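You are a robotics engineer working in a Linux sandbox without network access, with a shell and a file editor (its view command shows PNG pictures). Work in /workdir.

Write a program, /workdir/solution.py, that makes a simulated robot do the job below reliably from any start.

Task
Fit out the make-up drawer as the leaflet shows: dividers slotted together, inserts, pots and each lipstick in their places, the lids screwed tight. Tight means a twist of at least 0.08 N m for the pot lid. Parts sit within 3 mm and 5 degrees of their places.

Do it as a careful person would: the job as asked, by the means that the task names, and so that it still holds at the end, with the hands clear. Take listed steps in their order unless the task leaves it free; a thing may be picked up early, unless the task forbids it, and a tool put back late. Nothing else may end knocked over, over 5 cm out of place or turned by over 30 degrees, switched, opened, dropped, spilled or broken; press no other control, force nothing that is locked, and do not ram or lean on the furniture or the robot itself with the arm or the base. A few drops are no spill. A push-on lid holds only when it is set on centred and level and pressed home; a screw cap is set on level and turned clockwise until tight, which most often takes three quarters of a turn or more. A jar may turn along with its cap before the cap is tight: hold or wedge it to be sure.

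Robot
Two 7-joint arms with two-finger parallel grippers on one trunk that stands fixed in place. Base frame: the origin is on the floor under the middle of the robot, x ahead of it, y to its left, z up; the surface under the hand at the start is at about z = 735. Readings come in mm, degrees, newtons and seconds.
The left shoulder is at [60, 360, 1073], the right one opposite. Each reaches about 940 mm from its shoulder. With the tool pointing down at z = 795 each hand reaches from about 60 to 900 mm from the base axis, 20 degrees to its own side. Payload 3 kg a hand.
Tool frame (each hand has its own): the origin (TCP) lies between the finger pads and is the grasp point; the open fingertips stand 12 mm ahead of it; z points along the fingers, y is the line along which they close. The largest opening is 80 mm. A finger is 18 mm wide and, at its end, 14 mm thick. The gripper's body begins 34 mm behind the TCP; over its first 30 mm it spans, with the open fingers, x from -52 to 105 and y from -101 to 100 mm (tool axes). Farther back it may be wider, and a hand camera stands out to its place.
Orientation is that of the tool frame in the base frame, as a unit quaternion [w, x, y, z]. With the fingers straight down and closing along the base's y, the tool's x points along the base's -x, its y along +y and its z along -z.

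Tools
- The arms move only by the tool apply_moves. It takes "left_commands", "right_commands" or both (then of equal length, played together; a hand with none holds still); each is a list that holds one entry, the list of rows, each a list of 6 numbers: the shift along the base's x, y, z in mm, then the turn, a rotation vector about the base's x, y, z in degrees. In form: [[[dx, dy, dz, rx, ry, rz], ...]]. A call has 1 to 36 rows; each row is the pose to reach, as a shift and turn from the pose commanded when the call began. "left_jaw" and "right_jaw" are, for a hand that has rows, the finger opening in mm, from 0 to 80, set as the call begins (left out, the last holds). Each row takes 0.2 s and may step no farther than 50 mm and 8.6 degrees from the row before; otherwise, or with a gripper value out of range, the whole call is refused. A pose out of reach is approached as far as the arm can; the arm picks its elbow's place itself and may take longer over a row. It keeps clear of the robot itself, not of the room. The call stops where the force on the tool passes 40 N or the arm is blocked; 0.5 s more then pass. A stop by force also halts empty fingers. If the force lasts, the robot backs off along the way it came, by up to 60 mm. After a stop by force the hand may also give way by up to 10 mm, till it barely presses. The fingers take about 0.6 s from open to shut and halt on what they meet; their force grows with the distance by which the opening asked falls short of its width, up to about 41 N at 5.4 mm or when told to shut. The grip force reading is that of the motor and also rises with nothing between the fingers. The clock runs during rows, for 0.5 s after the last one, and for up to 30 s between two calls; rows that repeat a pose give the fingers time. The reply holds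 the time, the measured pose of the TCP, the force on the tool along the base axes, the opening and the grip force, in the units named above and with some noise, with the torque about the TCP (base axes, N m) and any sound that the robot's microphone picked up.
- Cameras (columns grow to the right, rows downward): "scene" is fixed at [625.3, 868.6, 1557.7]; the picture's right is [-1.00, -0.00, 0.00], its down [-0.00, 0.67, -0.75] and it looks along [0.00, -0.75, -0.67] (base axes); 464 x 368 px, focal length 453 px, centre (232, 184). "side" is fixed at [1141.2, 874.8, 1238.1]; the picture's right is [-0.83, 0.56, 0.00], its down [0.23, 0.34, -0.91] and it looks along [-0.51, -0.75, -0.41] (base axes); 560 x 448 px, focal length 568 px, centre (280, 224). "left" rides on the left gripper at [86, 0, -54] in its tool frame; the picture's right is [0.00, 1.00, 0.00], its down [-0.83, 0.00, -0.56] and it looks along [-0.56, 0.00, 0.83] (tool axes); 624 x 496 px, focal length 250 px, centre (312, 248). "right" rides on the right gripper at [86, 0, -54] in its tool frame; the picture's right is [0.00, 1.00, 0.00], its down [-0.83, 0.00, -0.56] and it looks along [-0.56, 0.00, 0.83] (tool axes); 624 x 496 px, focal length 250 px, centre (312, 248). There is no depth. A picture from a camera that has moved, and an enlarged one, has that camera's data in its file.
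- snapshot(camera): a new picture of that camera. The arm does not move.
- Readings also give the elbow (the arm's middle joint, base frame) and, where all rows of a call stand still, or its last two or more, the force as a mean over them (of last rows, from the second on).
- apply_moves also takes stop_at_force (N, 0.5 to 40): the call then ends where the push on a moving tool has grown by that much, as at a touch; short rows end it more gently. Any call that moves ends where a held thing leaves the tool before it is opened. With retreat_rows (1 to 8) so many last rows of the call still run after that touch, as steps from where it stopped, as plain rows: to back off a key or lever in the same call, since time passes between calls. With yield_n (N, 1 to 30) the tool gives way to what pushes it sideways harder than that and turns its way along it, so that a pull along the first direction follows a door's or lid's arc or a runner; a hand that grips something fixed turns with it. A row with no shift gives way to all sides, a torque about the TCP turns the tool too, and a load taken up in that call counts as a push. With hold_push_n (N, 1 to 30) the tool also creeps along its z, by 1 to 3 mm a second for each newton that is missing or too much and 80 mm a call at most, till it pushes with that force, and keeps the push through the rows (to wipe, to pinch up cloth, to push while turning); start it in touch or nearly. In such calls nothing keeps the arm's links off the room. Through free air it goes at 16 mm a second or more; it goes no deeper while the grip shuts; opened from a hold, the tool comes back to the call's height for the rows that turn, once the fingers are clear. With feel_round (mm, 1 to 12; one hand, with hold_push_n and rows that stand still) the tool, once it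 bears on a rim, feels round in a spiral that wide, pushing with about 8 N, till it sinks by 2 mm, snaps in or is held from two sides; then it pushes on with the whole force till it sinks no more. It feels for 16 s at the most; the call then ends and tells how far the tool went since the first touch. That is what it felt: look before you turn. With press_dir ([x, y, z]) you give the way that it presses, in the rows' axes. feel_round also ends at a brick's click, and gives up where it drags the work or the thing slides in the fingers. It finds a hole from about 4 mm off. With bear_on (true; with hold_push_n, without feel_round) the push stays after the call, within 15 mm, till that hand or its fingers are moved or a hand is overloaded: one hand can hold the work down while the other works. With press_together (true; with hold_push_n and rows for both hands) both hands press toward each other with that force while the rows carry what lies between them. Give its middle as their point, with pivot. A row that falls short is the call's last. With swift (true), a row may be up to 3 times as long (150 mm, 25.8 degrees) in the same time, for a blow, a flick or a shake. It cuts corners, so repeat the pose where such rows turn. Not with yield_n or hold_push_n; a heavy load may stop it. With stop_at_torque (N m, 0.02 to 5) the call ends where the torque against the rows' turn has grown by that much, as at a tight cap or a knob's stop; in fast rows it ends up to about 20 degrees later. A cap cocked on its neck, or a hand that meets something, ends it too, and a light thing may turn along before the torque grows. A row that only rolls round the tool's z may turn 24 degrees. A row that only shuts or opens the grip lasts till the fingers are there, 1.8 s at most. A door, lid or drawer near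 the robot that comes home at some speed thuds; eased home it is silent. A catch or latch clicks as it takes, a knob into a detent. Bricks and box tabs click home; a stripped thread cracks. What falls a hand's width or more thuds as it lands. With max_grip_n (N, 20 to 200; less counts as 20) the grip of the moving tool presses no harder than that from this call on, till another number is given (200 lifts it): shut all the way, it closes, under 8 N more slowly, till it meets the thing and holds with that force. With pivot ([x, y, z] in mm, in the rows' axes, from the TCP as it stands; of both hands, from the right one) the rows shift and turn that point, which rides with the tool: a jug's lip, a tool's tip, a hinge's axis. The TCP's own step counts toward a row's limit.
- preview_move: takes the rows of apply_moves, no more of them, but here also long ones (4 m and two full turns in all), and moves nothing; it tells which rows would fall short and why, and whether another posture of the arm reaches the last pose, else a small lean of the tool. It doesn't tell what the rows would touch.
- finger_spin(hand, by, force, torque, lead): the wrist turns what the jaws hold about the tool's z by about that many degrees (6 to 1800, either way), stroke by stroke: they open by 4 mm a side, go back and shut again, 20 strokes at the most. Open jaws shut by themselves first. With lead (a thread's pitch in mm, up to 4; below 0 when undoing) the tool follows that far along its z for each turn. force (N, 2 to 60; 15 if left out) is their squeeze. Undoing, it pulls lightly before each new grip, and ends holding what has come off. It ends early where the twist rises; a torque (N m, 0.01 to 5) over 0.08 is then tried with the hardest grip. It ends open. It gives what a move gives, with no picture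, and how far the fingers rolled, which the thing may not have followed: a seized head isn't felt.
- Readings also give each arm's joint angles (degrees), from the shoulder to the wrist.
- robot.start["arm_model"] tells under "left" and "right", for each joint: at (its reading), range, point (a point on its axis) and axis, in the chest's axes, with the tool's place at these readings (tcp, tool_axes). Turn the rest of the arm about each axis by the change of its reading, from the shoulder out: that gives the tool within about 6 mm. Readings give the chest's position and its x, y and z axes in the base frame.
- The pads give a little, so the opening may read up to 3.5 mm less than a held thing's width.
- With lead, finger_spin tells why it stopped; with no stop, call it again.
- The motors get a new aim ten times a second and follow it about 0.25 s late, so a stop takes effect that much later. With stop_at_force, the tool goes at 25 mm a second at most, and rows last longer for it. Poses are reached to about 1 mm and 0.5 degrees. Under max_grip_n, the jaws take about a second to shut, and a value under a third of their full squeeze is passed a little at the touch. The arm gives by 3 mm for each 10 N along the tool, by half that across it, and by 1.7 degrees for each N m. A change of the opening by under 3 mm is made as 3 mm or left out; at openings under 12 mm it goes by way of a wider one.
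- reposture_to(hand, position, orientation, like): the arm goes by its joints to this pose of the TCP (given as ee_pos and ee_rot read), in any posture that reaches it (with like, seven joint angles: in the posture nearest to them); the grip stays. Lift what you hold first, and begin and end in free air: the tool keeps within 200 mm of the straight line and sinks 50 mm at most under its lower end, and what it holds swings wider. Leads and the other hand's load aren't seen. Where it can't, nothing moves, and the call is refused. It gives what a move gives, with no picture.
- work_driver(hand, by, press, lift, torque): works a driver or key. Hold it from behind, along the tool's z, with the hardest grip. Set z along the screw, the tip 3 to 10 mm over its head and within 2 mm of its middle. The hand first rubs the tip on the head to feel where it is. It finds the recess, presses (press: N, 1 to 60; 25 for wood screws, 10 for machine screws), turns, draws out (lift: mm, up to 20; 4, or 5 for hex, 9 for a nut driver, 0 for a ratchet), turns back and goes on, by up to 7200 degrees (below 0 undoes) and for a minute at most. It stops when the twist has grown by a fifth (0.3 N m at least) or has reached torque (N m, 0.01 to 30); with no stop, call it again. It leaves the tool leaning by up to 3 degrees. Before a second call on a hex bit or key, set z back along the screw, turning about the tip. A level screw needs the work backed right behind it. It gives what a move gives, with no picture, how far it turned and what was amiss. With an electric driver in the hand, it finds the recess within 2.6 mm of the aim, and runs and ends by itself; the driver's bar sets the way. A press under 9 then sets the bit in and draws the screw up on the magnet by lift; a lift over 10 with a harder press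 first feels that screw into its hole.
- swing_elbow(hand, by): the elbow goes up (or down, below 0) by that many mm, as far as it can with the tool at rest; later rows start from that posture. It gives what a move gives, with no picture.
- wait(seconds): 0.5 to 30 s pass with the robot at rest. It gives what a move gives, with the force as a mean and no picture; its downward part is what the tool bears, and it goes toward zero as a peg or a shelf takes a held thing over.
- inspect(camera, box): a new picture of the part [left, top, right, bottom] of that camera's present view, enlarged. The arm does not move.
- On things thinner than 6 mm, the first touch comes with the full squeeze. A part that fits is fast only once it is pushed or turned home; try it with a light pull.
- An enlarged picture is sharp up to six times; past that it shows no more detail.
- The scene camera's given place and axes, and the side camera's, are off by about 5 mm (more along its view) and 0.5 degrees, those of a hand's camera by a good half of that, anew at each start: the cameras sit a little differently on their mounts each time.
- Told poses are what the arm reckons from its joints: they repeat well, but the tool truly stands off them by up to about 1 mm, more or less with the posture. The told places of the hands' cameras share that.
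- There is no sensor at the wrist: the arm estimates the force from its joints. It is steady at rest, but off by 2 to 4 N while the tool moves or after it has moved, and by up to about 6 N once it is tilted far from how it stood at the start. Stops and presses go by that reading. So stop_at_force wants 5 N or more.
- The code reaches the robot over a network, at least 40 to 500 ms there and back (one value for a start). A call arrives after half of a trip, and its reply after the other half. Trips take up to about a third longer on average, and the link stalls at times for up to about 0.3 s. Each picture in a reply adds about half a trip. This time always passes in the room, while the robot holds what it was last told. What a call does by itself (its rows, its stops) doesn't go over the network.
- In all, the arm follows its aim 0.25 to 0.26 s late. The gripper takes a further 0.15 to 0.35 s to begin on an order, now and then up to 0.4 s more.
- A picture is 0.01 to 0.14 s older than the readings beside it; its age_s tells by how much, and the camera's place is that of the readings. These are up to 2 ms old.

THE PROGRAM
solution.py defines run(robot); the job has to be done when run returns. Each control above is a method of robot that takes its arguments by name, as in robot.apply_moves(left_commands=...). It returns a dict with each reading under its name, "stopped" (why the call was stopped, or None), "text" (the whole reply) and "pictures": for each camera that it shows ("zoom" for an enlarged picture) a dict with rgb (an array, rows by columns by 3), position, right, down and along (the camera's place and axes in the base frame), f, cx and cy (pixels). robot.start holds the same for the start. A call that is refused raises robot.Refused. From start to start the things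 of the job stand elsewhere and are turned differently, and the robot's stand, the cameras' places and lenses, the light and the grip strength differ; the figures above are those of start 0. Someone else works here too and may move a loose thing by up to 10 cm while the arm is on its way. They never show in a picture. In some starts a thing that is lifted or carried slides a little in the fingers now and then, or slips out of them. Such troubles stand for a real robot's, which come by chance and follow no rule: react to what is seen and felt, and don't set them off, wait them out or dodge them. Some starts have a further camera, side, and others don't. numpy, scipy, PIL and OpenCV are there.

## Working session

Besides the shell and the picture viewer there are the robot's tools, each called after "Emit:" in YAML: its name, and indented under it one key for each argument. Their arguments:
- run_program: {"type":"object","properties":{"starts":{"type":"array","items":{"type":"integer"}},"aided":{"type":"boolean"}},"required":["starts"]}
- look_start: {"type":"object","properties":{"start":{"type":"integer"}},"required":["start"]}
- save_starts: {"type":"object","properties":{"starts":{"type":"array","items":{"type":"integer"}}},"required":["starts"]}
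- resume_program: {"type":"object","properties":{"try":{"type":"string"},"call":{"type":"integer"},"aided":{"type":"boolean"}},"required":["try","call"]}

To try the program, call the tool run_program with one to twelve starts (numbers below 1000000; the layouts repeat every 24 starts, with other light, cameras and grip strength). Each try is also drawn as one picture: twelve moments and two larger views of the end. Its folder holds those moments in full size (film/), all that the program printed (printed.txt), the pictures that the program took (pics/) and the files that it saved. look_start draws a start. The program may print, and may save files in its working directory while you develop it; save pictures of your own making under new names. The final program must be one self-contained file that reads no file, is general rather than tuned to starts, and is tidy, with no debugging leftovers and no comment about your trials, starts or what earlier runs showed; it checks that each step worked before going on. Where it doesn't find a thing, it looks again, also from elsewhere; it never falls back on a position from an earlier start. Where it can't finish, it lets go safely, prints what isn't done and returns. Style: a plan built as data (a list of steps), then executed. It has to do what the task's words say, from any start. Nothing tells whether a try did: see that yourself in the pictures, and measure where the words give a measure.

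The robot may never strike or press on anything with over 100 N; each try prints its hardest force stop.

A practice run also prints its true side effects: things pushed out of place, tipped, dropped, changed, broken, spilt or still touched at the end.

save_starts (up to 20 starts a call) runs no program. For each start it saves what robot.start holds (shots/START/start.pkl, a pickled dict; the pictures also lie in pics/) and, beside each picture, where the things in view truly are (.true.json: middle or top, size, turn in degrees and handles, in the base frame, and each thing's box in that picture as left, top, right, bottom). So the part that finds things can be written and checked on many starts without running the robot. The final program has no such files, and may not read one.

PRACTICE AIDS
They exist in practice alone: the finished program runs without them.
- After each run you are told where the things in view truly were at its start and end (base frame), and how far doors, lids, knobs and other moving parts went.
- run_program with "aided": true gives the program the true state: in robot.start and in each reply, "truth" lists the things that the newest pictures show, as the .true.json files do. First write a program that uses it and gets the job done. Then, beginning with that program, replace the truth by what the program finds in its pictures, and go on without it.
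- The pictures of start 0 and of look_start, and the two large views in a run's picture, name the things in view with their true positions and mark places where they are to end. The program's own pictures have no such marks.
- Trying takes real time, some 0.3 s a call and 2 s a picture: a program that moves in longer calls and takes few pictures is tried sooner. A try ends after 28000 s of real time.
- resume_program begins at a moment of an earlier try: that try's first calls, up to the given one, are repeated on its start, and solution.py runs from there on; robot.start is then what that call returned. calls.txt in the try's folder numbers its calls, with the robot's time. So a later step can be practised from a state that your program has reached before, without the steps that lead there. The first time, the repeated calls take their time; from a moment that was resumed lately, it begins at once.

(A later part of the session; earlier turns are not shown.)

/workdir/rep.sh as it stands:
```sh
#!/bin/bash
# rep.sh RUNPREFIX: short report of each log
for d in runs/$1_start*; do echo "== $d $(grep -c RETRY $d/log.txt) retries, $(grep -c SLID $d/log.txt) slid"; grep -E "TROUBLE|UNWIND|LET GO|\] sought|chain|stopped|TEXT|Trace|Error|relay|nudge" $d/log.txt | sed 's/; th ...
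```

Emit:
run_program:
  starts: [45,46,47,48,49,50,51,52]

```text
start 45: the program ran to its end; ended at 2157 s after 1150 calls; force stops 0; side effects: none; picture: runs/059_start45/film.png
truly, at the start (base frame, mm): make-up drawer middle [670.0, 59.0, 769.0], turned -135.0 degrees; long divider middle [937.0, 313.0, 759.0], turned -48.0 degrees; long divider middle [911.0, 290.0, 759.0], turned -48.0 degrees; short divider middle [885.0, 266.0, 759.0], turned -48.0 degrees; short divider middle [859.0, 243.0, 759.0], turned -48.0 degrees; short divider middle [833.0, 219.0, 759.0], turned -48.0 degrees; lipstick stand middle [587.0, -184.0, 755.0], turned 38.0 degrees; ring pad middle [529.0, -117.0, 755.0], turned -134.0 degrees; pin caddy middle [476.0, -53.0, 754.0], turned -135.0 degrees; red lipstick middle [397.0, 78.0, 760.0], turned 5.0 degrees; orange lipstick middle [413.0, -71.0, 760.0], turned 162.0 degrees; black lipstick middle [428.0, 54.0, 760.0], turned -65.0 degrees; blue lipstick middle [399.0, 19.0, 760.0], turned 141.0 degrees; square pot middle [338.0, -35.0, 753.0], turned -135.0 degrees; square pot middle [390.0, -140.0, 753.0], turned -147.0 degrees; square pot middle [537.0, -267.0, 753.0], turned 27.0 degrees
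truly, at the end (base frame, mm): make-up drawer middle [671.0, 62.0, 769.0], turned -135.0 degrees; long divider middle [664.0, 69.0, 755.0], turned -135.0 degrees; long divider middle [709.0, 24.0, 755.0], turned 45.0 degrees; short divider middle [641.0, 2.0, 755.0], turned -45.0 degrees; short divider middle [686.0, 47.0, 755.0], turned -45.0 degrees; short divider middle [732.0, 91.0, 755.0], turned -45.0 degrees; lipstick stand middle [753.0, 24.0, 761.0], turned -135.0 degrees; ring pad middle [663.0, 24.0, 761.0], turned -135.0 degrees; pin caddy middle [663.0, 114.0, 760.0], turned -135.0 degrees; red lipstick middle [754.0, 43.0, 772.0], turned 45.0 degrees; orange lipstick middle [734.0, 24.0, 772.0], turned -135.0 degrees; black lipstick middle [772.0, 23.0, 778.0], turned -46.0 degrees; blue lipstick middle [753.0, 5.0, 778.0], turned 134.0 degrees; square pot middle [663.0, -66.0, 759.0], turned -137.0 degrees; square pot middle [799.0, 69.0, 759.0], turned -138.0 degrees; square pot middle [572.0, 25.0, 759.0], turned 42.0 degrees
left [] calls 1150 pics 346 time 1700 cpu 225 MB 367

start 46: the program ran to its end; ended at 2135 s after 1133 calls; force stops 0; side effects: none; picture: runs/059_start46/film.png
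truly, at the start (base frame, mm): make-up drawer middle [671.0, 132.0, 769.0], turned -135.0 degrees; long divider middle [941.0, 325.0, 759.0], turned -53.0 degrees; long divider middle [913.0, 304.0, 759.0], turned -53.0 degrees; short divider middle [885.0, 283.0, 759.0], turned -53.0 degrees; short divider middle [857.0, 261.0, 759.0], turned -53.0 degrees; short divider middle [829.0, 240.0, 759.0], turned -53.0 degrees; lipstick stand middle [603.0, -127.0, 755.0], turned 35.0 degrees; ring pad middle [529.0, -17.0, 755.0], turned -148.0 degrees; pin caddy middle [438.0, 64.0, 754.0], turned -117.0 degrees; red lipstick middle [311.0, 74.0, 760.0], turned -132.0 degrees; orange lipstick middle [670.0, 407.0, 760.0], turned 36.0 degrees; black lipstick middle [386.0, 154.0, 760.0], turned 35.0 degrees; blue lipstick middle [459.0, 154.0, 760.0], turned 57.0 degrees; square pot middle [328.0, 8.0, 753.0], turned -128.0 degrees; square pot middle [413.0, -28.0, 753.0], turned -139.0 degrees; square pot middle [449.0, -118.0, 753.0], turned -125.0 degrees
truly, at the end (base frame, mm): make-up drawer middle [677.0, 140.0, 769.0], turned -136.0 degrees; long divider middle [670.0, 148.0, 755.0], turned -136.0 degrees; long divider middle [714.0, 102.0, 755.0], turned 44.0 degrees; short divider middle [646.0, 81.0, 755.0], turned -46.0 degrees; short divider middle [691.0, 125.0, 755.0], turned -46.0 degrees; short divider middle [737.0, 169.0, 755.0], turned -46.0 degrees; lipstick stand middle [758.0, 101.0, 761.0], turned -138.0 degrees; ring pad middle [669.0, 103.0, 761.0], turned -136.0 degrees; pin caddy middle [669.0, 193.0, 760.0], turned -135.0 degrees; red lipstick middle [759.0, 121.0, 772.0], turned -138.0 degrees; orange lipstick middle [739.0, 103.0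, 772.0], turned 41.0 degrees; black lipstick middle [777.0, 100.0, 778.0], turned 42.0 degrees; blue lipstick middle [757.0, 83.0, 778.0], turned 41.0 degrees; square pot middle [578.0, 105.0, 759.0], turned -136.0 degrees; square pot middle [667.0, 13.0, 759.0], turned -137.0 degrees; square pot middle [717.0, 237.0, 759.0], turned -48.0 degrees
left [] calls 1133 pics 340 time 1729 cpu 228 MB 383

start 47: the program ran to its end; ended at 2083 s after 1230 calls; force stops 0; side effects: none; picture: runs/059_start47/film.png
truly, at the start (base frame, mm): make-up drawer middle [673.0, 134.0, 769.0], turned -132.0 degrees; long divider middle [872.0, 413.0, 759.0], turned -49.0 degrees; long divider middle [846.0, 389.0, 759.0], turned -49.0 degrees; short divider middle [820.0, 366.0, 759.0], turned -49.0 degrees; short divider middle [794.0, 343.0, 759.0], turned -49.0 degrees; short divider middle [767.0, 320.0, 759.0], turned -49.0 degrees; lipstick stand middle [593.0, -97.0, 755.0], turned 142.0 degrees; ring pad middle [511.0, -60.0, 755.0], turned -120.0 degrees; pin caddy middle [464.0, 43.0, 754.0], turned -41.0 degrees; red lipstick middle [481.0, 253.0, 760.0], turned -48.0 degrees; orange lipstick middle [365.0, 83.0, 760.0], turned 76.0 degrees; black lipstick middle [561.0, 255.0, 760.0], turned -20.0 degrees; blue lipstick middle [333.0, 111.0, 760.0], turned 63.0 degrees; square pot middle [336.0, 29.0, 753.0], turned -133.0 degrees; square pot middle [363.0, -60.0, 753.0], turned 28.0 degrees; square pot middle [437.0, -123.0, 753.0], turned 175.0 degrees
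truly, at the end (base frame, mm): make-up drawer middle [674.0, 134.0, 769.0], turned -132.0 degrees; long divider middle [666.0, 141.0, 755.0], turned -132.0 degrees; long divider middle [714.0, 99.0, 755.0], turned -132.0 degrees; short divider middle [732.0, 168.0, 755.0], turned -42.0 degrees; short divider middle [648.0, 73.0, 755.0], turned -42.0 degrees; short divider middle [690.0, 120.0, 755.0], turned -42.0 degrees; lipstick stand middle [757.0, 101.0, 761.0], turned -133.0 degrees; ring pad middle [668.0, 96.0, 761.0], turned -132.0 degrees; pin caddy middle [662.0, 186.0, 760.0], turned 49.0 degrees; red lipstick middle [757.0, 121.0, 772.0], turned -43.0 degrees; orange lipstick middle [738.0, 101.0, 772.0], turned 137.0 degrees; black lipstick middle [776.0, 102.0, 778.0], turned -43.0 degrees; blue lipstick middle [758.0, 83.0, 778.0], turned 47.0 degrees; square pot middle [705.0, 236.0, 759.0], turned -134.0 degrees; square pot middle [673.0, 6.0, 759.0], turned 44.0 degrees; square pot middle [801.0, 149.0, 759.0], turned -133.0 degrees
front right lid: the lid did not go in
left [] calls 1230 pics 394 time 1771 cpu 242 MB 389

start 48: the program ran to its end; ended at 1939 s after 1131 calls; force stops 0; side effects: none; picture: runs/059_start48/film.png
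truly, at the start (base frame, mm): make-up drawer middle [658.0, 58.0, 769.0], turned -132.0 degrees; long divider middle [947.0, 310.0, 759.0], turned -47.0 degrees; long divider middle [922.0, 286.0, 759.0], turned -47.0 degrees; short divider middle [896.0, 263.0, 759.0], turned -47.0 degrees; short divider middle [870.0, 239.0, 759.0], turned -47.0 degrees; short divider middle [844.0, 215.0, 759.0], turned -47.0 degrees; lipstick stand middle [587.0, -165.0, 755.0], turned -116.0 degrees; ring pad middle [653.0, -245.0, 755.0], turned 143.0 degrees; pin caddy middle [482.0, -65.0, 754.0], turned 116.0 degrees; red lipstick middle [410.0, -90.0, 760.0], turned 60.0 degrees; orange lipstick middle [551.0, 196.0, 760.0], turned 70.0 degrees; black lipstick middle [346.0, -8.0, 760.0], turned -85.0 degrees; blue lipstick middle [489.0, 146.0, 760.0], turned -112.0 degrees; square pot middle [302.0, -64.0, 753.0], turned 133.0 degrees; square pot middle [442.0, -151.0, 753.0], turned -148.0 degrees; square pot middle [496.0, -216.0, 753.0], turned 152.0 degrees
truly, at the end (base frame, mm): make-up drawer middle [661.0, 58.0, 769.0], turned -132.0 degrees; long divider middle [654.0, 65.0, 755.0], turned -132.0 degrees; long divider middle [701.0, 22.0, 755.0], turned -131.0 degrees; short divider middle [636.0, -4.0, 755.0], turned -42.0 degrees; short divider middle [677.0, 43.0, 755.0], turned -42.0 degrees; short divider middle [720.0, 91.0, 755.0], turned -42.0 degrees; lipstick stand middle [745.0, 25.0, 761.0], turned -133.0 degrees; ring pad middle [656.0, 20.0, 761.0], turned -132.0 degrees; pin caddy middle [649.0, 109.0, 760.0], turned 138.0 degrees; red lipstick middle [745.0, 44.0, 772.0], turned 47.0 degrees; orange lipstick middle [726.0, 25.0, 772.0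], turned 47.0 degrees; black lipstick middle [764.0, 25.0, 778.0], turned -44.0 degrees; blue lipstick middle [747.0, 6.0, 778.0], turned -133.0 degrees; square pot middle [662.0, -70.0, 759.0], turned 137.0 degrees; square pot middle [789.0, 75.0, 759.0], turned -132.0 degrees; square pot middle [692.0, 157.0, 759.0], turned -134.0 degrees
pin caddy: not where it was: pin caddy
left [] calls 1131 pics 331 time 1607 cpu 236 MB 381

start 49: the program ran to its end; ended at 2082 s after 1183 calls; force stops 0; side effects: none; picture: runs/059_start49/film.png
truly, at the start (base frame, mm): make-up drawer middle [691.0, 53.0, 769.0], turned -134.0 degrees; long divider middle [896.0, 332.0, 759.0], turned -53.0 degrees; long divider middle [868.0, 311.0, 759.0], turned -53.0 degrees; short divider middle [840.0, 290.0, 759.0], turned -53.0 degrees; short divider middle [812.0, 269.0, 759.0], turned -53.0 degrees; short divider middle [784.0, 248.0, 759.0], turned -53.0 degrees; lipstick stand middle [615.0, -161.0, 755.0], turned -153.0 degrees; ring pad middle [520.0, -136.0, 755.0], turned -145.0 degrees; pin caddy middle [453.0, -40.0, 754.0], turned -137.0 degrees; red lipstick middle [510.0, 127.0, 760.0], turned -113.0 degrees; orange lipstick middle [332.0, -90.0, 760.0], turned 151.0 degrees; black lipstick middle [378.0, 72.0, 760.0], turned 82.0 degrees; blue lipstick middle [663.0, -301.0, 760.0], turned 72.0 degrees; square pot middle [365.0, -24.0, 753.0], turned 50.0 degrees; square pot middle [379.0, -132.0, 753.0], turned -134.0 degrees; square pot middle [450.0, -185.0, 753.0], turned -133.0 degrees
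truly, at the end (base frame, mm): make-up drawer middle [695.0, 55.0, 769.0], turned -134.0 degrees; long divider middle [688.0, 63.0, 755.0], turned -134.0 degrees; long divider middle [733.0, 18.0, 755.0], turned 46.0 degrees; short divider middle [710.0, 40.0, 755.0], turned -44.0 degrees; short divider middle [666.0, -5.0, 755.0], turned -44.0 degrees; short divider middle [755.0, 86.0, 755.0], turned -44.0 degrees; lipstick stand middle [777.0, 19.0, 761.0], turned -136.0 degrees; ring pad middle [687.0, 18.0, 761.0], turned -134.0 degrees; pin caddy middle [684.0, 108.0, 760.0], turned -44.0 degrees; red lipstick middle [777.0, 38.0, 772.0], turned -136.0 degrees; orange lipstick middle [758.0, 19.0, 772.0], turned -136.0 degrees; black lipstick middle [796.0, 17.0, 778.0], turned 134.0 degrees; blue lipstick middle [777.0, 0.0, 778.0], turned 134.0 degrees; square pot middle [730.0, 153.0, 759.0], turned 44.0 degrees; square pot middle [688.0, -72.0, 759.0], turned -136.0 degrees; square pot middle [821.0, 64.0, 759.0], turned -136.0 degrees
left [] calls 1183 pics 340 time 1743 cpu 222 MB 379

start 50: the program ran to its end; ended at 1601 s after 838 calls; force stops 0; side effects: none; picture: runs/059_start50/film.png
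truly, at the start (base frame, mm): make-up drawer middle [559.0, -492.0, 769.0], turned -176.0 degrees; long divider middle [901.0, -555.0, 759.0], turned -100.0 degrees; long divider middle [867.0, -549.0, 759.0], turned -100.0 degrees; short divider middle [832.0, -543.0, 759.0], turned -100.0 degrees; short divider middle [798.0, -536.0, 759.0], turned -100.0 degrees; short divider middle [763.0, -530.0, 759.0], turned -100.0 degrees; lipstick stand middle [324.0, -757.0, 755.0], turned 103.0 degrees; ring pad middle [329.0, -494.0, 755.0], turned 82.0 degrees; pin caddy middle [345.0, -379.0, 754.0], turned -167.0 degrees; red lipstick middle [486.0, -302.0, 760.0], turned -73.0 degrees; orange lipstick middle [564.0, -292.0, 760.0], turned 84.0 degrees; black lipstick middle [344.0, -616.0, 760.0], turned 115.0 degrees; blue lipstick middle [204.0, -254.0, 760.0], turned -83.0 degrees; square pot middle [255.0, -318.0, 753.0], turned 122.0 degrees; square pot middle [264.0, -411.0, 753.0], turned 174.0 degrees; square pot middle [236.0, -486.0, 753.0], turned 179.0 degrees
truly, at the end (base frame, mm): make-up drawer middle [555.0, -492.0, 769.0], turned -176.0 degrees; long divider middle [555.0, -481.0, 755.0], turned 4.0 degrees; long divider middle [559.0, -545.0, 755.0], turned 4.0 degrees; short divider middle [621.0, -509.0, 755.0], turned -86.0 degrees; short divider middle [300.0, -367.0, 770.0], turned 103.0 degrees; short divider middle [753.0, -539.0, 753.0], turned -73.0 degrees; lipstick stand middle [324.0, -757.0, 755.0], turned 103.0 degrees; ring pad middle [335.0, -498.0, 755.0], turned 80.0 degrees; pin caddy middle [340.0, -382.0, 754.0], turned -166.0 degrees; red lipstick middle [486.0, -302.0, 760.0], turned -73.0 degrees; orange lipstick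 middle [564.0, -292.0, 760.0], turned 84.0 degrees; black lipstick middle [344.0, -616.0, 760.0], turned 115.0 degrees; blue lipstick middle [204.0, -254.0, 760.0], turned -83.0 degrees; square pot middle [258.0, -314.0, 753.0], turned 115.0 degrees; square pot middle [264.0, -411.0, 753.0], turned 174.0 degrees; square pot middle [236.0, -486.0, 753.0], turned 179.0 degrees
left short divider: the short divider did not go in
left short divider: the fingers did not get hold of the short divider
left short divider: the fingers did not get hold of the short divider
left short divider: the short divider did not go in
left short divider: the short divider is not to be seen in the right hand
left short divider: the fingers did not get hold of the short divider
left short divider: the fingers did not get hold of the short divider
middle short divider: the fingers did not get hold of the short divider
middle short divider: the right arm fell short
middle short divider: the fingers did not get hold of the short divider
middle short divider: the fingers have no room around the short divider
middle short divider: the fingers did not get hold of the short divider
middle short divider: the fingers did not get hold of the short divider
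middle short divider: the right arm fell short
middle short divider: the fingers did not get hold of the short divider
right short divider: the fingers did not get hold of the short divider
right short divider: the right arm fell short
right short divider: the fingers did not get hold of the short divider
right short divider: the fingers did not get hold of the short divider
right short divider: not where it was: short divider
right short divider: the hands cannot meet to pass on the short divider
right short divider: the fingers did not get hold of the short divider
right short divider: it found no way there; nothing moved
left [4, 5, 6, 7, 8, 9, 10, 11, 12, 13, 14, 15, 16, 17, 18, 19, 20, 21, 22, 23, 24, 25, 26, 27, 28, 29, 30, 31, 32] calls 838 pics 205 time 1267 cpu 305 MB 451

start 51: the program ran to its end; ended at 2685 s after 1244 calls; force stops 0; side effects: none; picture: runs/059_start51/film.png
truly, at the start (base frame, mm): make-up drawer middle [671.0, 132.0, 769.0], turned -135.0 degrees; long divider middle [852.0, 446.0, 759.0], turned -27.0 degrees; long divider middle [836.0, 415.0, 759.0], turned -27.0 degrees; short divider middle [820.0, 384.0, 759.0], turned -27.0 degrees; short divider middle [804.0, 353.0, 759.0], turned -27.0 degrees; short divider middle [788.0, 322.0, 759.0], turned -27.0 degrees; lipstick stand middle [659.0, -288.0, 755.0], turned -39.0 degrees; ring pad middle [476.0, -107.0, 755.0], turned -63.0 degrees; pin caddy middle [390.0, 99.0, 754.0], turned -126.0 degrees; red lipstick middle [528.0, 224.0, 760.0], turned -14.0 degrees; orange lipstick middle [642.0, -128.0, 760.0], turned -98.0 degrees; black lipstick middle [593.0, -81.0, 760.0], turned -99.0 degrees; blue lipstick middle [407.0, 188.0, 760.0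], turned -126.0 degrees; square pot middle [324.0, 47.0, 753.0], turned -53.0 degrees; square pot middle [491.0, 10.0, 753.0], turned -125.0 degrees; square pot middle [371.0, -40.0, 753.0], turned -139.0 degrees
truly, at the end (base frame, mm): make-up drawer middle [681.0, 136.0, 769.0], turned -135.0 degrees; long divider middle [674.0, 143.0, 755.0], turned -135.0 degrees; long divider middle [719.0, 98.0, 755.0], turned -135.0 degrees; short divider middle [652.0, 75.0, 755.0], turned -45.0 degrees; short divider middle [741.0, 166.0, 755.0], turned -45.0 degrees; short divider middle [696.0, 120.0, 755.0], turned -45.0 degrees; lipstick stand middle [764.0, 96.0, 761.0], turned -135.0 degrees; ring pad middle [674.0, 99.0, 761.0], turned 45.0 degrees; pin caddy middle [673.0, 187.0, 760.0], turned -135.0 degrees; red lipstick middle [764.0, 115.0, 772.0], turned -45.0 degrees; orange lipstick middle [745.0, 96.0, 772.0], turned -45.0 degrees; black lipstick middle [783.0, 96.0, 778.0], turned -45.0 degrees; blue lipstick middle [764.0, 76.0, 778.0], turned -135.0 degrees; square pot middle [808.0, 144.0, 759.0], turned -46.0 degrees; square pot middle [718.0, 233.0, 759.0], turned -137.0 degrees; square pot middle [674.0, 7.0, 759.0], turned -136.0 degrees
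back long divider: something slipped out of the left hand
back long divider: the long divider did not go in
front right pot: something slipped out of the right hand
left [] calls 1244 pics 359 time 2046 cpu 305 MB 409

start 52: the program ran to its end; ended at 2345 s after 1294 calls; force stops 0; side effects: none; picture: runs/059_start52/film.png
truly, at the start (base frame, mm): make-up drawer middle [668.0, 105.0, 769.0], turned -139.0 degrees; long divider middle [932.0, 347.0, 759.0], turned -52.0 degrees; long divider middle [904.0, 326.0, 759.0], turned -52.0 degrees; short divider middle [876.0, 305.0, 759.0], turned -52.0 degrees; short divider middle [848.0, 283.0, 759.0], turned -52.0 degrees; short divider middle [821.0, 262.0, 759.0], turned -52.0 degrees; lipstick stand middle [682.0, -152.0, 755.0], turned -151.0 degrees; ring pad middle [530.0, -53.0, 755.0], turned -147.0 degrees; pin caddy middle [451.0, 32.0, 754.0], turned -133.0 degrees; red lipstick middle [385.0, 134.0, 760.0], turned -154.0 degrees; orange lipstick middle [646.0, 329.0, 760.0], turned 60.0 degrees; black lipstick middle [455.0, 134.0, 760.0], turned -91.0 degrees; blue lipstick middle [390.0, 80.0, 760.0], turned 118.0 degrees; square pot middle [332.0, 19.0, 753.0], turned -104.0 degrees; square pot middle [403.0, -36.0, 753.0], turned -145.0 degrees; square pot middle [463.0, -134.0, 753.0], turned 120.0 degrees
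truly, at the end (base frame, mm): make-up drawer middle [679.0, 112.0, 769.0], turned -141.0 degrees; long divider middle [673.0, 120.0, 755.0], turned -141.0 degrees; long divider middle [713.0, 71.0, 755.0], turned 39.0 degrees; short divider middle [643.0, 56.0, 755.0], turned -51.0 degrees; short divider middle [693.0, 96.0, 755.0], turned -52.0 degrees; short divider middle [742.0, 135.0, 755.0], turned -51.0 degrees; lipstick stand middle [756.0, 65.0, 761.0], turned -143.0 degrees; ring pad middle [668.0, 76.0, 761.0], turned -141.0 degrees; pin caddy middle [677.0, 165.0, 760.0], turned -51.0 degrees; red lipstick middle [759.0, 84.0, 772.0], turned -143.0 degrees; orange lipstick middle [737.0, 68.0, 772.0], turned 37.0 degrees; black lipstick middle [775.0, 62.0, 778.0], turned -53.0 degrees; blue lipstick middle [753.0, 46.0, 778.0], turned 128.0 degrees; square pot middle [727.0, 205.0, 759.0], turned -52.0 degrees; square pot middle [657.0, -15.0, 759.0], turned -144.0 degrees; square pot middle [807.0, 105.0, 759.0], turned 126.0 degrees
ring pad: something slipped out of the left hand
ring pad: the rows must be a list of 1 to 36 entries
lipstick stand: not where it was: lipstick stand
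lipstick stand: something slipped out of the left hand
blue lipstick: something slipped out of the left hand
left [] calls 1294 pics 379 time 1986 cpu 377 MB 444
```

```bash
cd /workdir; ./rep.sh 059 190 45
```

```text
== runs/059_start45 0 retries, 0 slid
== runs/059_start46 1 retries, 1 slid
== runs/059_start47 5 retries, 5 slid
[1024/334] TROUBLE front right lid the lid did not go in
[1059/346] LET GO lid [690.94 457.57   0.94]
[1072/350] sought lid 0.94 218 tilt 0 lean 0 [-1.04 -1.46  7.3 ] in drawer [-250.91 -223.06    8.08]
== runs/059_start48 0 retries, 0 slid
[255/75] TROUBLE pin caddy not where it was: pin caddy
[269/79] sought pin caddy 0.67 977 tilt 0 lean 0 [ 41.61 -36.48  18.7 ] in drawer [209.   -12.88  18.23]
== runs/059_start49 0 retries, 0 slid
== runs/059_start50 8 retries, 4 slid
[193/51] TROUBLE left short divider the short divider did not go in
[241/60] LET GO short divider [ 764.47 -547.49   18.99]
[254/64] sought short divider 0.96 419 tilt 120 lean 30 [13.09  4.03 18.82] in drawer [-218.92   44.61   19.1 ]
[255/64] chain 11.45 [('right', array([ 0.,  1., -1.]), array([-88.,  -1.,  14.]), 0), ('left', array([1., 0., 0.]), array([96.,  0., 14.]), 0), ('right', array([0., 0., 1.]), array([12., -0
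[265/67] TROUBLE left short divider the fingers did not get hold of the short divider
[270/68] chain 13.44 [('right', array([ 0.,  1., -1.]), array([-88.,  -1.,  14.]), 0), ('left', array([1., 0., 0.]), array([96.,  0., 14.]), 0), ('right', array([0., 0., 1.]), array([12., -0
[279/71] TROUBLE left short divider the fingers did not get hold of the short divider
[306/78] TROUBLE left short divider the short divider did not go in
[353/87] LET GO short divider [ 728.74 -542.37   19.09]
[367/91] sought short divider 0.91 424 tilt 90 lean 0 [11.96  3.71 21.08] in drawer [-182.46   37.     21.3 ]
[368/91] chain 11.34 [('right', array([0., 1., 0.]), array([-88.,   6.,  14.]), 0), ('left', array([1., 0., 0.]), array([96.,  0., 14.]), 0), ('right', array([0., 0., 1.]), array([12., -0., 
[395/99] TROUBLE left short divider the short divider is not to be seen in the right hand
[403/99] LET GO short divider [ 728.95 -542.13   23.11]
[416/103] sought short divider 0.96 419 tilt 120 lean 30 [-1.    2.08 18.91] in drawer [-183.51   34.89   18.88]
[417/103] chain 11.07 [('right', array([ 0.,  1., -1.]), array([-88.,  -1.,  14.]), 0), ('left', array([1., 0., 0.]), array([96.,  0., 14.]), 0), ('right', array([0., 0., 1.]), array([12., -
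[426/106] TROUBLE left short divider the fingers did not get hold of the short divider
[431/107] chain 13.06 [('right', array([ 0.,  1., -1.]), array([-88.,  -1.,  14.]), 0), ('left', array([1., 0., 0.]), array([96.,  0., 14.]), 0), ('right', array([0., 0., 1.]), array([12., -
[440/110] TROUBLE left short divider the fingers did not get hold of the short divider
[477/120] chain 16.57 [('right', array([ 0.,  1., -1.]), array([-88.,  -1.,  14.]), 0), ('left', array([1., 0., 0.]), array([96.,  0., 14.]), 0), ('right', array([0., 0., 1.]), array([12., -
[489/123] TROUBLE middle short divider the fingers did not get hold of the short divider
[494/124] chain 15.8 [('right', array([0., 1., 0.]), array([89., 12., 14.]), -7), ('left', array([-1.,  0.,  0.]), array([-96.,   0.,  14.]), 0), ('right', array([0., 0., 1.]), array([12., -
[507/127] TROUBLE middle short divider the right arm fell short
[513/128] chain 16.07 [('right', array([ 0.,  1., -1.]), array([-88.,  -1.,  14.]), 0), ('left', array([1., 0., 0.]), array([96.,  0., 14.]), 0), ('right', array([0., 0., 1.]), array([12., -
[523/131] TROUBLE middle short divider the fingers did not get hold of the short divider
[528/132] chain 15.66 [('right', array([ 0.,  1., -1.]), array([-88.,  -1.,  14.]), 0), ('left', array([1., 0., 0.]), array([96.,  0., 14.]), 0), ('right', array([0., 0., 1.]), array([12., -
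[533/135] TROUBLE middle short divider the fingers have no room around the short divider
[538/136] chain 16.88 [('right', array([0., 1., 0.]), array([88., 11., 14.]), 0), ('left', array([-1.,  0.,  0.]), array([-96.,   0.,  14.]), 0), ('right', array([0., 0., 1.]), array([12., -
[549/139] TROUBLE middle short divider the fingers did not get hold of the short divider
[554/140] nudge short divider [-6.1  24.25  0.  ]
[571/143] sought short divider 0.87 421 tilt 90 lean 0 [  5.09 -12.88  21.36] in drawer [-216.69   21.34   21.07]
[572/143] chain 8.79 [('right', array([ 0., -1.,  0.]), array([ -0., -11.,  14.]), 0), ('left', array([-1.,  0.,  0.]), array([-96.,   0.,  14.]), 0), ('right', array([0., 0., 1.]), array([1
[581/146] TROUBLE middle short divider the fingers did not get hold of the short divider
[586/147] chain 10.76 [('right', array([ 0., -1.,  0.]), array([ -0., -11.,  14.]), 0), ('left', array([-1.,  0.,  0.]), array([-96.,   0.,  14.]), 0), ('right', array([0., 0., 1.]), array([
[592/149] TROUBLE middle short divider the right arm fell short
[597/150] chain 11.34 [('right', array([0., 1., 0.]), array([-22.,  11.,  14.]), 0), ('left', array([1., 0., 0.]), array([96.,  0., 14.]), 0), ('right', array([0., 0., 1.]), array([-12.,   0
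[606/153] TROUBLE middle short divider the fingers did not get hold of the short divider
[608/153] chain 13.39 [('right', array([0., 1., 0.]), array([-0., 11., 14.]), 0), ('left', array([-1.,  0.,  0.]), array([-96.,   0.,  14.]), 0), ('right', array([0., 0., 1.]), array([12., -
[617/156] TROUBLE right short divider the fingers did not get hold of the short divider
[622/157] chain 14.37 [('right', array([0., 1., 1.]), array([88.,  3., 16.]), 0), ('left', array([-1.,  0.,  0.]), array([-96.,   0.,  14.]), 0), ('right', array([0., 0., 1.]), array([12., -
[635/160] TROUBLE right short divider the right arm fell short
[639/161] nudge short divider [  6.3  -24.19   0.  ]
[656/164] sought short divider 0.94 439 tilt 120 lean 30 [-0.31 13.68 18.67] in drawer [-188.7    43.82   18.52]
[665/167] sought short divider 0.87 421 tilt 90 lean 0 [  5.67 -11.31  21.35] in drawer [-221.88   34.65   21.23]
[666/167] chain 9.63 [('right', array([ 0.,  1., -1.]), array([-88.,  -1.,  14.]), 0), ('left', array([1., 0., 0.]), array([96.,  0., 14.]), 0), ('right', array([0., 0., 1.]), array([12., -0
[675/170] TROUBLE right short divider the fingers did not get hold of the short divider
== runs/059_start51 1 retries, 0 slid
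[93/26]    stopped: stopped in row 6 (left hand): the held thing left the tool
[93/26] TROUBLE back long divider something slipped out of the left hand
[97/26] LET GO long divider [837.04 417.12  35.35]
[110/30] sought long divider 0.89 567 tilt 0 lean 0 [-3.81  2.   24.35] in drawer [-317.6  -108.09   24.31]
[134/36] TROUBLE back long divider the long divider did not go in
[363/105] relay to [ 443.86 -102.77] 5.48 60
[624/207]    stopped: stopped in row 4 (right hand): the held thing left the tool
[624/207] TROUBLE front right pot something slipped out of the right hand
[628/207] LET GO pot [ 619.5  -204.91   83.8 ]
[643/211] sought pot 0.76 712 tilt 0 lean 0 [  2.72 -10.52  18.  ] in drawer [279.88 189.83  17.8 ]
== runs/059_start52 0 retries, 4 slid
[284/86]    stopped: stopped in row 4 (left hand): the held thing left the tool
[284/86] TROUBLE ring pad something slipped out of the left hand
[288/86] LET GO ring pad [530.   -51.08  84.4 ]
[302/90] sought ring pad 0.68 1018 tilt 0 lean 0 [ 5.23  4.14 20.6 ] in drawer [199.5    7.94  20.63]
[309/93] TROUBLE ring pad the rows must be a list of 1 to 36 entries
[341/103] relay to [481.08   9.78] 9.74 54
[346/106] TROUBLE lipstick stand not where it was: lipstick stand
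[361/110] sought lipstick stand 0.77 1135 tilt 0 lean 0 [ 17.2  -92.51  19.85] in drawer [201.74 264.8   20.18]
[362/110] relay to [ 561.12 -110.8 ] 7.4 54
[401/122]    stopped: stopped in row 11 (left hand): the held thing left the tool
[401/122] TROUBLE lipstick stand something slipped out of the left hand
[405/122] LET GO lipstick stand [642.96 -33.69  84.6 ]
[420/126] sought lipstick stand 0.7 1120 tilt 0 lean 0 [-11.16 -11.14  72.48] in drawer [125.22  69.44  72.39]
[536/170]    stopped: stopped in row 4 (left hand): the held thing left the tool
[536/170] TROUBLE blue lipstick something slipped out of the left hand
[540/170] LET GO blue lipstick [521.68  66.77  83.9 ]
[553/174] sought blue lipstick 0.71 491 tilt 90 lean 0 [-77.54  26.65   8.11] in drawer [ 176.97 -157.86    7.9 ]
[556/174] chain 6.04 [('right', array([0., 1., 0.]), array([ 0.,  7., 25.]), 0), ('left', array([0., 0., 1.]), array([ 0., -0., 49.]), 0)]
```

View /workdir/runs/059_start50/film.png

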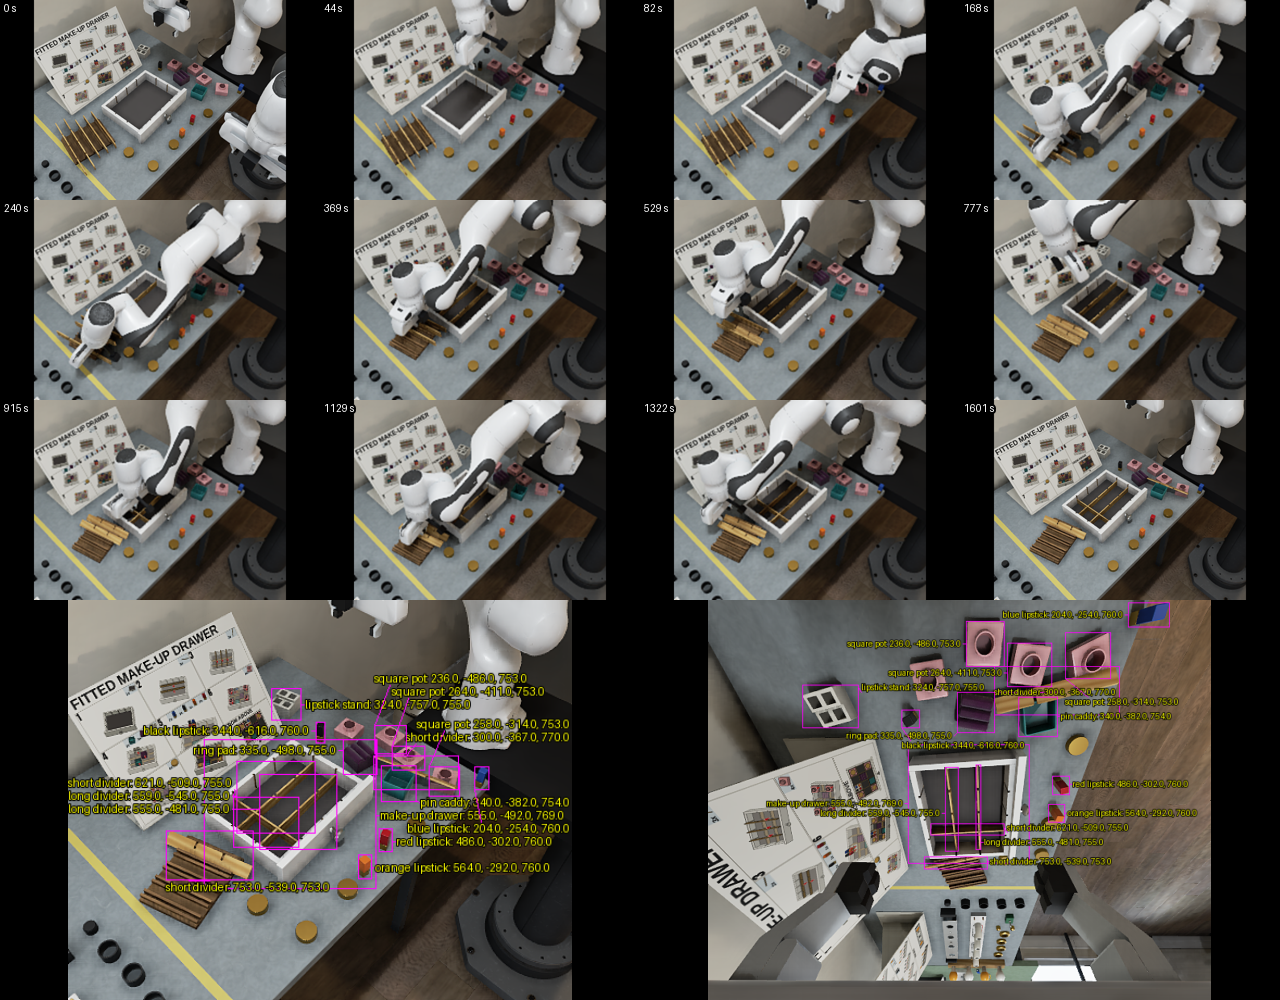

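```bash
cd /workdir; awk -F'[][/]' '$2>=60 && $2<=370' runs/059_start50/log.txt | cut -c1-230
```

```text
[89/23] host drawer [-1.39  0.97 -0.05  0.08  0.02  0.11] 0.92 964
[89/23] == mark s1
[89/23] #### STEP 1 back long divider fit_in cpu 37 MB 342 166
[89/23] shift rack [  0. -32.  -0.  -0.   0.  24.]
[90/23] way short divider right cost 4.59 at [12.  -0.  23.3] pitch 0 stretch [644] 13. None None
[92/24] host rack [ 0.36 -0.38  0.56  0.13 -0.03 -0.03] 0.89 1302
[92/24] relook short divider [ 0.15 -0.07  0.    0.    0.   -0.08] 0.99 167
[93/25]   watch []
[95/26] host rack [-0.49  0.12  0.59  0.09 -0.    0.03] 0.92 971
[95/26] relook short divider [-0.12 -0.06  0.   -0.    0.    0.08] 0.92 165
[97/26] grip short divider [ 0.13 -0.71 -0.32 -0.26 -0.15  0.2 ]
[102/27] host rack [ 0.14 -0.95  0.3   0.26  0.31 -0.85] 0.75 1341
[103/27] way long divider right cost 4.09 at [-45.    0.   23.3] pitch 0 stretch [692, 419] 13. 13 0.
[104/27]   short right [0.19 0.09 0.06] [ 3.17  0.9  -0.32]
[106/28] host rack [-0.81 -0.16  0.59 -0.18  0.22 -0.23] 0.78 1248
[106/28] relook long divider [-0.11 -0.02  0.   -0.   -0.   -0.1 ] 0.88 307
[107/29]   watch [('lid', 0.95, 43)]
[109/30] host rack [ 0.32  0.07  0.62 -0.09  0.2   0.01] 0.84 958
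[109/30] relook long divider [ 0.05 -0.03 -0.    0.   -0.   -0.04] 0.86 263
[111/30] grip long divider [-0.35 -1.    1.12 -0.16  0.44 -0.  ]
[117/31] host drawer [ 0.15  0.01  0.11 -0.07  0.03 -0.  ] 0.94 831
[120/31] rim 0.19 [-0.5 -0.2  1. ]
[123/33] load  [ 0.   -1.45 -0.72  0.11 -0.09  0.09] 0.74 0.51 418 3.4
[123/33] host drawer [ 0.13  0.22  0.02 -0.01 -0.04 -0.03] 0.95 1009
[123/33] groove [ 0.   -0.05  0.    0.    0.    0.01] 1. 152
[123/33] miss [ 0.12 -9.18  2.11  0.11 -0.08  0.15] [-0.15  0.15 -0.45] 2
[124/33] miss [-0.34  0.24  0.29  0.17 -0.16  0.24] [-0.25  0.08  0.15] 3
[125/33] miss [-0.13 -0.27 -0.57 -0.15  0.31 -0.33] [-0.    0.04 -0.25] 4
[126/33] miss [-0.46 -0.03  0.67 -0.29 -0.37  0.24] [-0.48 -0.12  0.29] 5
[127/33] miss [-0.14 -0.05  0.11  0.18  0.07 -0.1 ] [-0.09 -0.04  0.14] 6
[128/33] down -0.02 [ 0.82 -0.27 -0.02  0.28 -0.28 -0.1 ] [-0.4  0.2  2.5]
[133/34] host drawer [ 1.44 -0.05  0.01 -0.08 -0.04 -0.25] 0.96 805
[135/34] pressed 0.34
[138/36] host drawer [-0.07  0.2   0.04 -0.08 -0.03  0.01] 0.89 1413
[138/36] check long divider [ 0.65 -0.08  0.43  0.02  0.04  0.  ] 0.93 308
[138/36] == mark s2
[138/36] #### STEP 2 front long divider fit_in cpu 47 MB 342 243
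[139/36] way long divider right cost 10.02 at [-46.36   0.    25.71] pitch 21 stretch [704, 345] 13. 13 14.
[141/37] host rack [-0.11 -2.04  0.28  0.1   0.17  0.2 ] 0.85 1027
[141/37] relook long divider [-0.17  0.12  0.   -0.    0.   -0.03] 0.83 255
[142/38]   watch []
[144/39] host rack [0.25 0.1  0.57 0.07 0.13 0.07] 0.86 844
[144/39] relook long divider [ 0.03  0.14  0.   -0.   -0.    0.04] 0.9 259
[146/39] grip long divider [-0.28  0.26 -0.24  0.06  0.03  0.09]
[152/40] host drawer [ 0.2   0.04  0.17 -0.08 -0.04 -0.02] 0.88 974
[155/40] rim 0.03 [ 0.2  0.3 -0.1]
[158/42] load  [ 0.   -1.37 -0.18 -0.09  0.06 -0.08] 0.72 0.52 482 3.2
[158/42] host drawer [ 0.23  0.12  0.06  0.05 -0.06  0.04] 0.88 1713
[158/42] groove [ 0.    0.14  0.    0.    0.   -0.03] 0.89 122
[158/42] miss [-0.15 -9.78  3.57  0.    0.07  0.04] [-0.1   0.15  0.05] 2
[159/42] miss [ 0.83 -0.01  0.05  0.05  0.04  0.12] [ 0.55 -0.02  0.01] 3
[160/42] down 1.42 [ 0.83 -0.13  1.42  0.38 -0.55  0.07] [-3.1  0.6  2.9]
[164/43] host drawer [ 2.01 -0.4   0.13 -0.14 -0.02  0.06] 0.86 1083
[166/43] pressed -0.21
[169/45] host drawer [-0.23  0.19  0.22 -0.14 -0.04 -0.02] 0.89 1999
[169/45] check long divider [ 0.12 -0.05 -0.03 -0.02  0.08 -0.04] 0.91 318
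[169/45] == mark s3
[169/45] #### STEP 3 left short divider fit_in cpu 54 MB 342 287
[170/45] way short divider right cost 1.07 at [12.  -0.  23.3] pitch 0 stretch [653, 506] 13. 13 15.
[172/46] host rack [ 0.87 -0.05  0.05  0.33  0.05  0.06] 0.82 884
[172/46] relook short divider [-0.07 -0.16  0.    0.    0.   -0.07] 0.92 166
[173/47]   watch []
[174/47]   short right [ 0.25 -0.14  0.18] [2.76 1.36 0.37]
[176/48] host rack [-0.16 -0.02  0.47  0.24  0.13  0.03] 0.87 724
[176/48] relook short divider [-0.09 -0.07  0.   -0.    0.   -0.07] 0.87 163
[178/48] grip short divider [-0.   -0.09  0.59  0.28 -0.14  0.2 ]
[183/49] host drawer [ 0.07 -0.13 -0.22 -0.08 -0.06 -0.  ] 0.9 1250
[186/49] rim -0.01 [ 0.  -0.4  0.3]
[189/51] load  [ 0.   -1.38  0.07 -0.   -0.05  0.06] 0.85 0.58 304 3.4
[189/51] host drawer [-0.17 -0.07 -0.04 -0.06 -0.01  0.04] 0.85 1665
[189/51] groove [-0.   -0.3   0.    0.   -0.   -0.09] 1. 116
[189/51] miss [ 0.88 -9.31  2.74 -0.02 -0.11  0.02] [-0.45 -0.1  -0.25] 2
[190/51] miss [-0.75  2.06 -0.06  0.03 -0.02  0.  ] [ 0.  0. -0.] 1
[191/51] miss [ 0.64  0.36  0.44  0.03 -0.02  0.  ] [ 0.2  -0.31  0.22] 2
[192/51] down 31.14 [-0.15  0.32 31.14  0.03 -0.02  0.  ] [-1.  -0.4  0.3]
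[192/51] RETRY
[193/51] TROUBLE left short divider the short divider did not go in
[198/52] host rack [ 0.2  -1.81  0.6   0.35 -0.04 -0.  ] 0.73 762
[201/52] rim 0.25 [-2.5 -0.1  1.3]
[204/54] load  [ 0.    0.04  0.06 -0.05  0.01  0.  ] 0.87 0.63 327 3.4
[204/54] host rack [0.03 0.44 0.53 0.26 0.08 0.06] 0.88 944
[204/54] miss [ 0.29  2.53  2.87  0.1  -0.12  0.04] [-0.35 -0.1  -0.15] 2
[205/54] miss [-0.46  1.98  0.6   0.13 -0.14 -0.  ] [0. 0. 0.] 1
[206/54] miss [ 0.29 -0.06 -0.59  0.13 -0.14 -0.  ] [ 0.01 -0.15 -0.29] 2
[207/54] down 8.41 [ 0.29  0.76  8.41  0.13 -0.14 -0.  ] [-1.6 -0.1  0.8]
[207/54] RETRY
[212/55] host rack [ 0.12  0.47  0.55  0.29 -0.06 -0.  ] 0.75 761
[215/55] rim 0.08 [-1.8  0.1  1.2]
[218/57] load  [ 0.    0.11  0.05 -0.06 -0.01  0.03] 0.84 0.62 276 3.4
[218/57] host rack [-0.05  0.26  0.84  0.26  0.06  0.05] 0.87 945
[218/57] miss [ 0.12  2.04  2.9   0.07 -0.3   0.07] [-0.4  0.2 -0.2] 2
[219/57] miss [-0.02  2.77 -0.07 -0.25 -0.24  0.07] [ 0.  0. -0.] 1
[220/57] miss [-0.01 -0.21 -0.15 -0.25 -0.24  0.07] [-0.11 -0.02 -0.08] 2
[221/57] down 8.16 [ 0.1  -0.08  8.16 -0.32 -0.15  0.07] [-0.7  0.5  1.7]
[221/57] RETRY
[226/58] host rack [ 0.38  0.3   0.44  0.3  -0.05  0.  ] 0.76 761
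[229/58] rim -0.02 [-2.1 -0.7  0.9]
[232/60] load  [ 0.   -0.06  0.07  0.01  0.01 -0.03] 0.85 0.63 306 3.4
[232/60] host rack [0.31 0.25 0.8  0.28 0.06 0.04] 0.86 947
[232/60] miss [-0.    2.64  2.99  0.13 -0.13 -0.36] [-0.2   0.25 -0.15] 2
[233/60] miss [-0.32  2.55  0.21  0.18 -0.14  0.32] [0. 0. 0.] 1
[234/60] miss [ 0.02 -0.45 -0.14  0.04  0.04  0.16] [-0.21 -0.07 -0.08] 2
[235/60] down 8.56 [-0.27  0.84  8.55  0.04  0.04  0.16] [-1.5 -0.5  1.1]
[235/60] RETRY
[241/60] LET GO short divider [ 764.47 -547.49   18.99]
[242/60] #### STEP 3 left short divider fit_in cpu 62 MB 342 386
[245/61] host drawer [ 0.02 -0.24  0.2  -0.06 -0.11 -0.  ] 0.84 1519
[254/64]   watch [('lid', 0.83, 211), ('lid', 0.91, 81), ('lid', 0.82, 40)]
[254/64] sought short divider 0.96 419 tilt 120 lean 30 [13.09  4.03 18.82] in drawer [-218.92   44.61   19.1 ] in rack [ -1.79 -21.24  18.11]
[255/64] way short divider right cost 0. at [-87.5   -0.69  14.43] pitch 0 stretch [701] 34.87 None None
[255/64] chain 11.45 [('right', array([ 0.,  1., -1.]), array([-88.,  -1.,  14.]), 0), ('left', array([1., 0., 0.]), array([96.,  0., 14.]), 0), ('right', array([0., 0., 1.]), array([12., -0., 23.]), 0)]
[257/65] relook short divider [-0.16 -0.17  0.2   0.13 -0.02  0.04] 0.99 134
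[258/66]   watch [('lid', 0.83, 60)]
[259/66]   short right [-0.15  0.12 -0.13] [2.63 1.72 0.06]
[261/67] relook short divider [ 0.24  0.03 -0.31 -0.1  -0.03 -0.04] 1. 125
[263/67] grip short divider [  0.65  -1.72 -26.04   0.5   -0.09  -0.13]
[265/67] TROUBLE left short divider the fingers did not get hold of the short divider
[266/67] #### STEP 3 left short divider fit_in cpu 79 MB 386 437
[269/68] host drawer [ 0.09  0.24  0.15 -0.08 -0.09  0.01] 0.85 1519
[270/68] way short divider right cost 0. at [-87.5   -0.69  14.43] pitch 0 stretch [701] 34.87 None None
[270/68] chain 13.44 [('right', array([ 0.,  1., -1.]), array([-88.,  -1.,  14.]), 0), ('left', array([1., 0., 0.]), array([96.,  0., 14.]), 0), ('right', array([0., 0., 1.]), array([12., -0., 23.]), 0)]
[272/69] relook short divider [ 8.13 -0.38  0.52  0.17  0.5  -0.09] 0.99 133
[273/70]   watch [('lid', 0.86, 51)]
[275/71] relook short divider [-0.2   0.07 -0.19 -0.1  -0.05 -0.04] 0.98 126
[277/71] grip short divider [ -0.39  -2.27 -27.85   0.09  -0.03  -0.25]
[279/71] TROUBLE left short divider the fingers did not get hold of the short divider
[280/71] #### STEP 3 left short divider fit_in cpu 84 MB 386 456
[283/72] host drawer [-0.04 -0.08  0.23 -0.07 -0.09 -0.  ] 0.85 1518
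[284/72] way short divider right cost 1.1 at [12.  -0.  23.3] pitch 0 stretch [624, 506] 13. 13 15.
[286/73] host rack [ 1.66 -0.04  0.94  0.13  0.13  0.68] 0.66 718
[286/73] relook short divider [-12.14  -0.05  -0.     0.    -0.     0.04] 0.79 165
[287/74]   watch [('short divider', 0.85, 107)]
[289/75] host rack [-4.61  0.13  0.49  0.13  0.1   0.05] 0.8 617
[289/75] relook short divider [-0.01 -0.07 -0.   -0.    0.    0.04] 0.96 164
[291/75] grip short divider [-0.44 -0.1  -0.38  0.05 -0.04 -0.01]
[296/76] host drawer [-0.43  0.58  0.11 -0.05  0.01  0.03] 0.9 1267
[299/76] rim 0.01 [-1.4 -0.7  0.8]
[302/78] load  [ 0.   -1.29  0.03 -0.13 -0.01  0.04] 0.83 0.58 316 3.4
[302/78] host drawer [ 0.29 -0.34 -0.02 -0.06 -0.02  0.03] 0.87 1676
[302/78] groove [-0.   -0.32  0.    0.   -0.   -0.09] 1. 116
[302/78] miss [ 1.37 -8.58  3.24 -0.15 -0.3  -0.25] [-0.25 -0.3  -0.2 ] 2
[303/78] miss [-0.86  2.36  0.26  0.4   0.23  0.26] [0. 0. 0.] 1
[304/78] miss [ 0.39  0.14  0.4  -0.01  0.01  0.09] [ 0.1  -0.19  0.2 ] 2
[305/78] down 31.5 [ 0.31  0.05 31.5  -0.01  0.01  0.09] [-1.6 -0.8  0.2]
[305/78] RETRY
[306/78] TROUBLE left short divider the short divider did not go in
[310/79] host rack [-5.   -0.74  0.34  0.07  0.06  0.05] 0.7 509
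[311/79]   short right [-0.23  0.4  -0.02] [ 2.8   1.13 -0.09]
[314/79] rim 0.8 [-1.3  0.   1.2]
[317/81] load  [ 0.    0.01  0.05 -0.1  -0.02 -0.  ] 0.84 0.62 336 3.4
[317/81] host rack [-1.17 -0.14  0.72  0.09 -0.08 -0.09] 0.91 679
[317/81] miss [2.47 2.37 2.68 0.03 0.24 0.12] [-0.05  0.   -0.15] 2
[318/81] miss [-1.2   3.23 -0.17  0.    0.25  0.07] [ 0.  0. -0.] 1
[319/81] miss [ 0.36 -0.36  0.34  0.    0.25  0.07] [-0.13 -0.22  0.17] 2
[320/81] down 8.22 [0.71 0.51 8.22 0.07 0.16 0.07] [-1.5  0.3  0.9]
[320/81] RETRY
[324/82] host rack [-0.36  0.58  0.16  0.08  0.09  0.09] 0.77 511
[327/82] rim 0.25 [-1.6  0.2  1.1]
[330/84] load  [ 0.   -0.07  0.08  0.07 -0.01  0.01] 0.83 0.61 336 3.4
[330/84] host rack [ 0.7   0.14  0.73  0.08 -0.11 -0.07] 0.89 678
[330/84] miss [-0.08  3.31  3.09 -0.05  0.14  0.21] [-0.15  0.    0.1 ] 2
[331/84] miss [-0.43  2.37  0.12 -0.07  0.21  0.06] [0. 0. 0.] 1
[332/84] miss [-0.37 -0.22 -0.07 -0.07  0.21  0.06] [-0.15  0.15 -0.04] 2
[333/84] down 8.03 [ 0.31  0.42  8.03 -0.07  0.21  0.06] [-2.  -0.2  1.2]
[333/84] RETRY
[338/85] host rack [-0.2   0.38  0.23  0.07  0.05  0.11] 0.76 512
[341/85] rim -0.1 [-1.7 -1.4  0.3]
[344/87] load  [ 0.   -0.03  0.06  0.04 -0.02 -0.01] 0.83 0.62 336 3.4
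[344/87] host rack [ 0.15  0.15  0.53  0.07 -0.12 -0.04] 0.9 677
[344/87] miss [ 0.03  2.73  3.15 -0.08  0.13  0.03] [-0.1  -0.05  0.05] 2
[345/87] miss [-0.6   2.92 -0.54 -0.04  0.18 -0.01] [ 0.  0. -0.] 1
[346/87] miss [-0.28 -0.26  0.46 -0.04  0.18 -0.01] [-0.16  0.1   0.23] 2
[347/87] down 8.34 [ 0.85  0.01  8.34  0.04  0.09 -0.01] [-1.3 -0.5  0.7]
[347/87] RETRY
[353/87] LET GO short divider [ 728.74 -542.37   19.09]
[354/87] #### STEP 3 left short divider fit_in cpu 92 MB 386 560
[357/88] host drawer [-0.13  0.18  0.1  -0.04 -0.09  0.06] 0.84 1520
[365/90]   short right [ 0.15 -0.05 -0.14] [-1.72  2.59  0.6 ]
[367/91]   watch [('lid', 0.85, 219), ('lid', 0.81, 53), ('lid', 0.76, 99), ('short divider', 0.95, 410)]
[367/91] sought short divider 0.91 424 tilt 90 lean 0 [11.96  3.71 21.08] in drawer [-182.46   37.     21.3 ] in rack [ -1.5  -57.24  20.63]
[368/91] way short divider right cost 0. at [-87.5   6.3  14. ] pitch 0 stretch [671] 33. None None
[368/91] chain 11.34 [('right', array([0., 1., 0.]), array([-88.,   6.,  14.]), 0), ('left', array([1., 0., 0.]), array([96.,  0., 14.]), 0), ('right', array([0., 0., 1.]), array([12., -0., 23.]), 0)]
[370/92] relook short divider [-0.13  0.   -0.22 -1.01 -0.11  0.  ] 1. 125
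```

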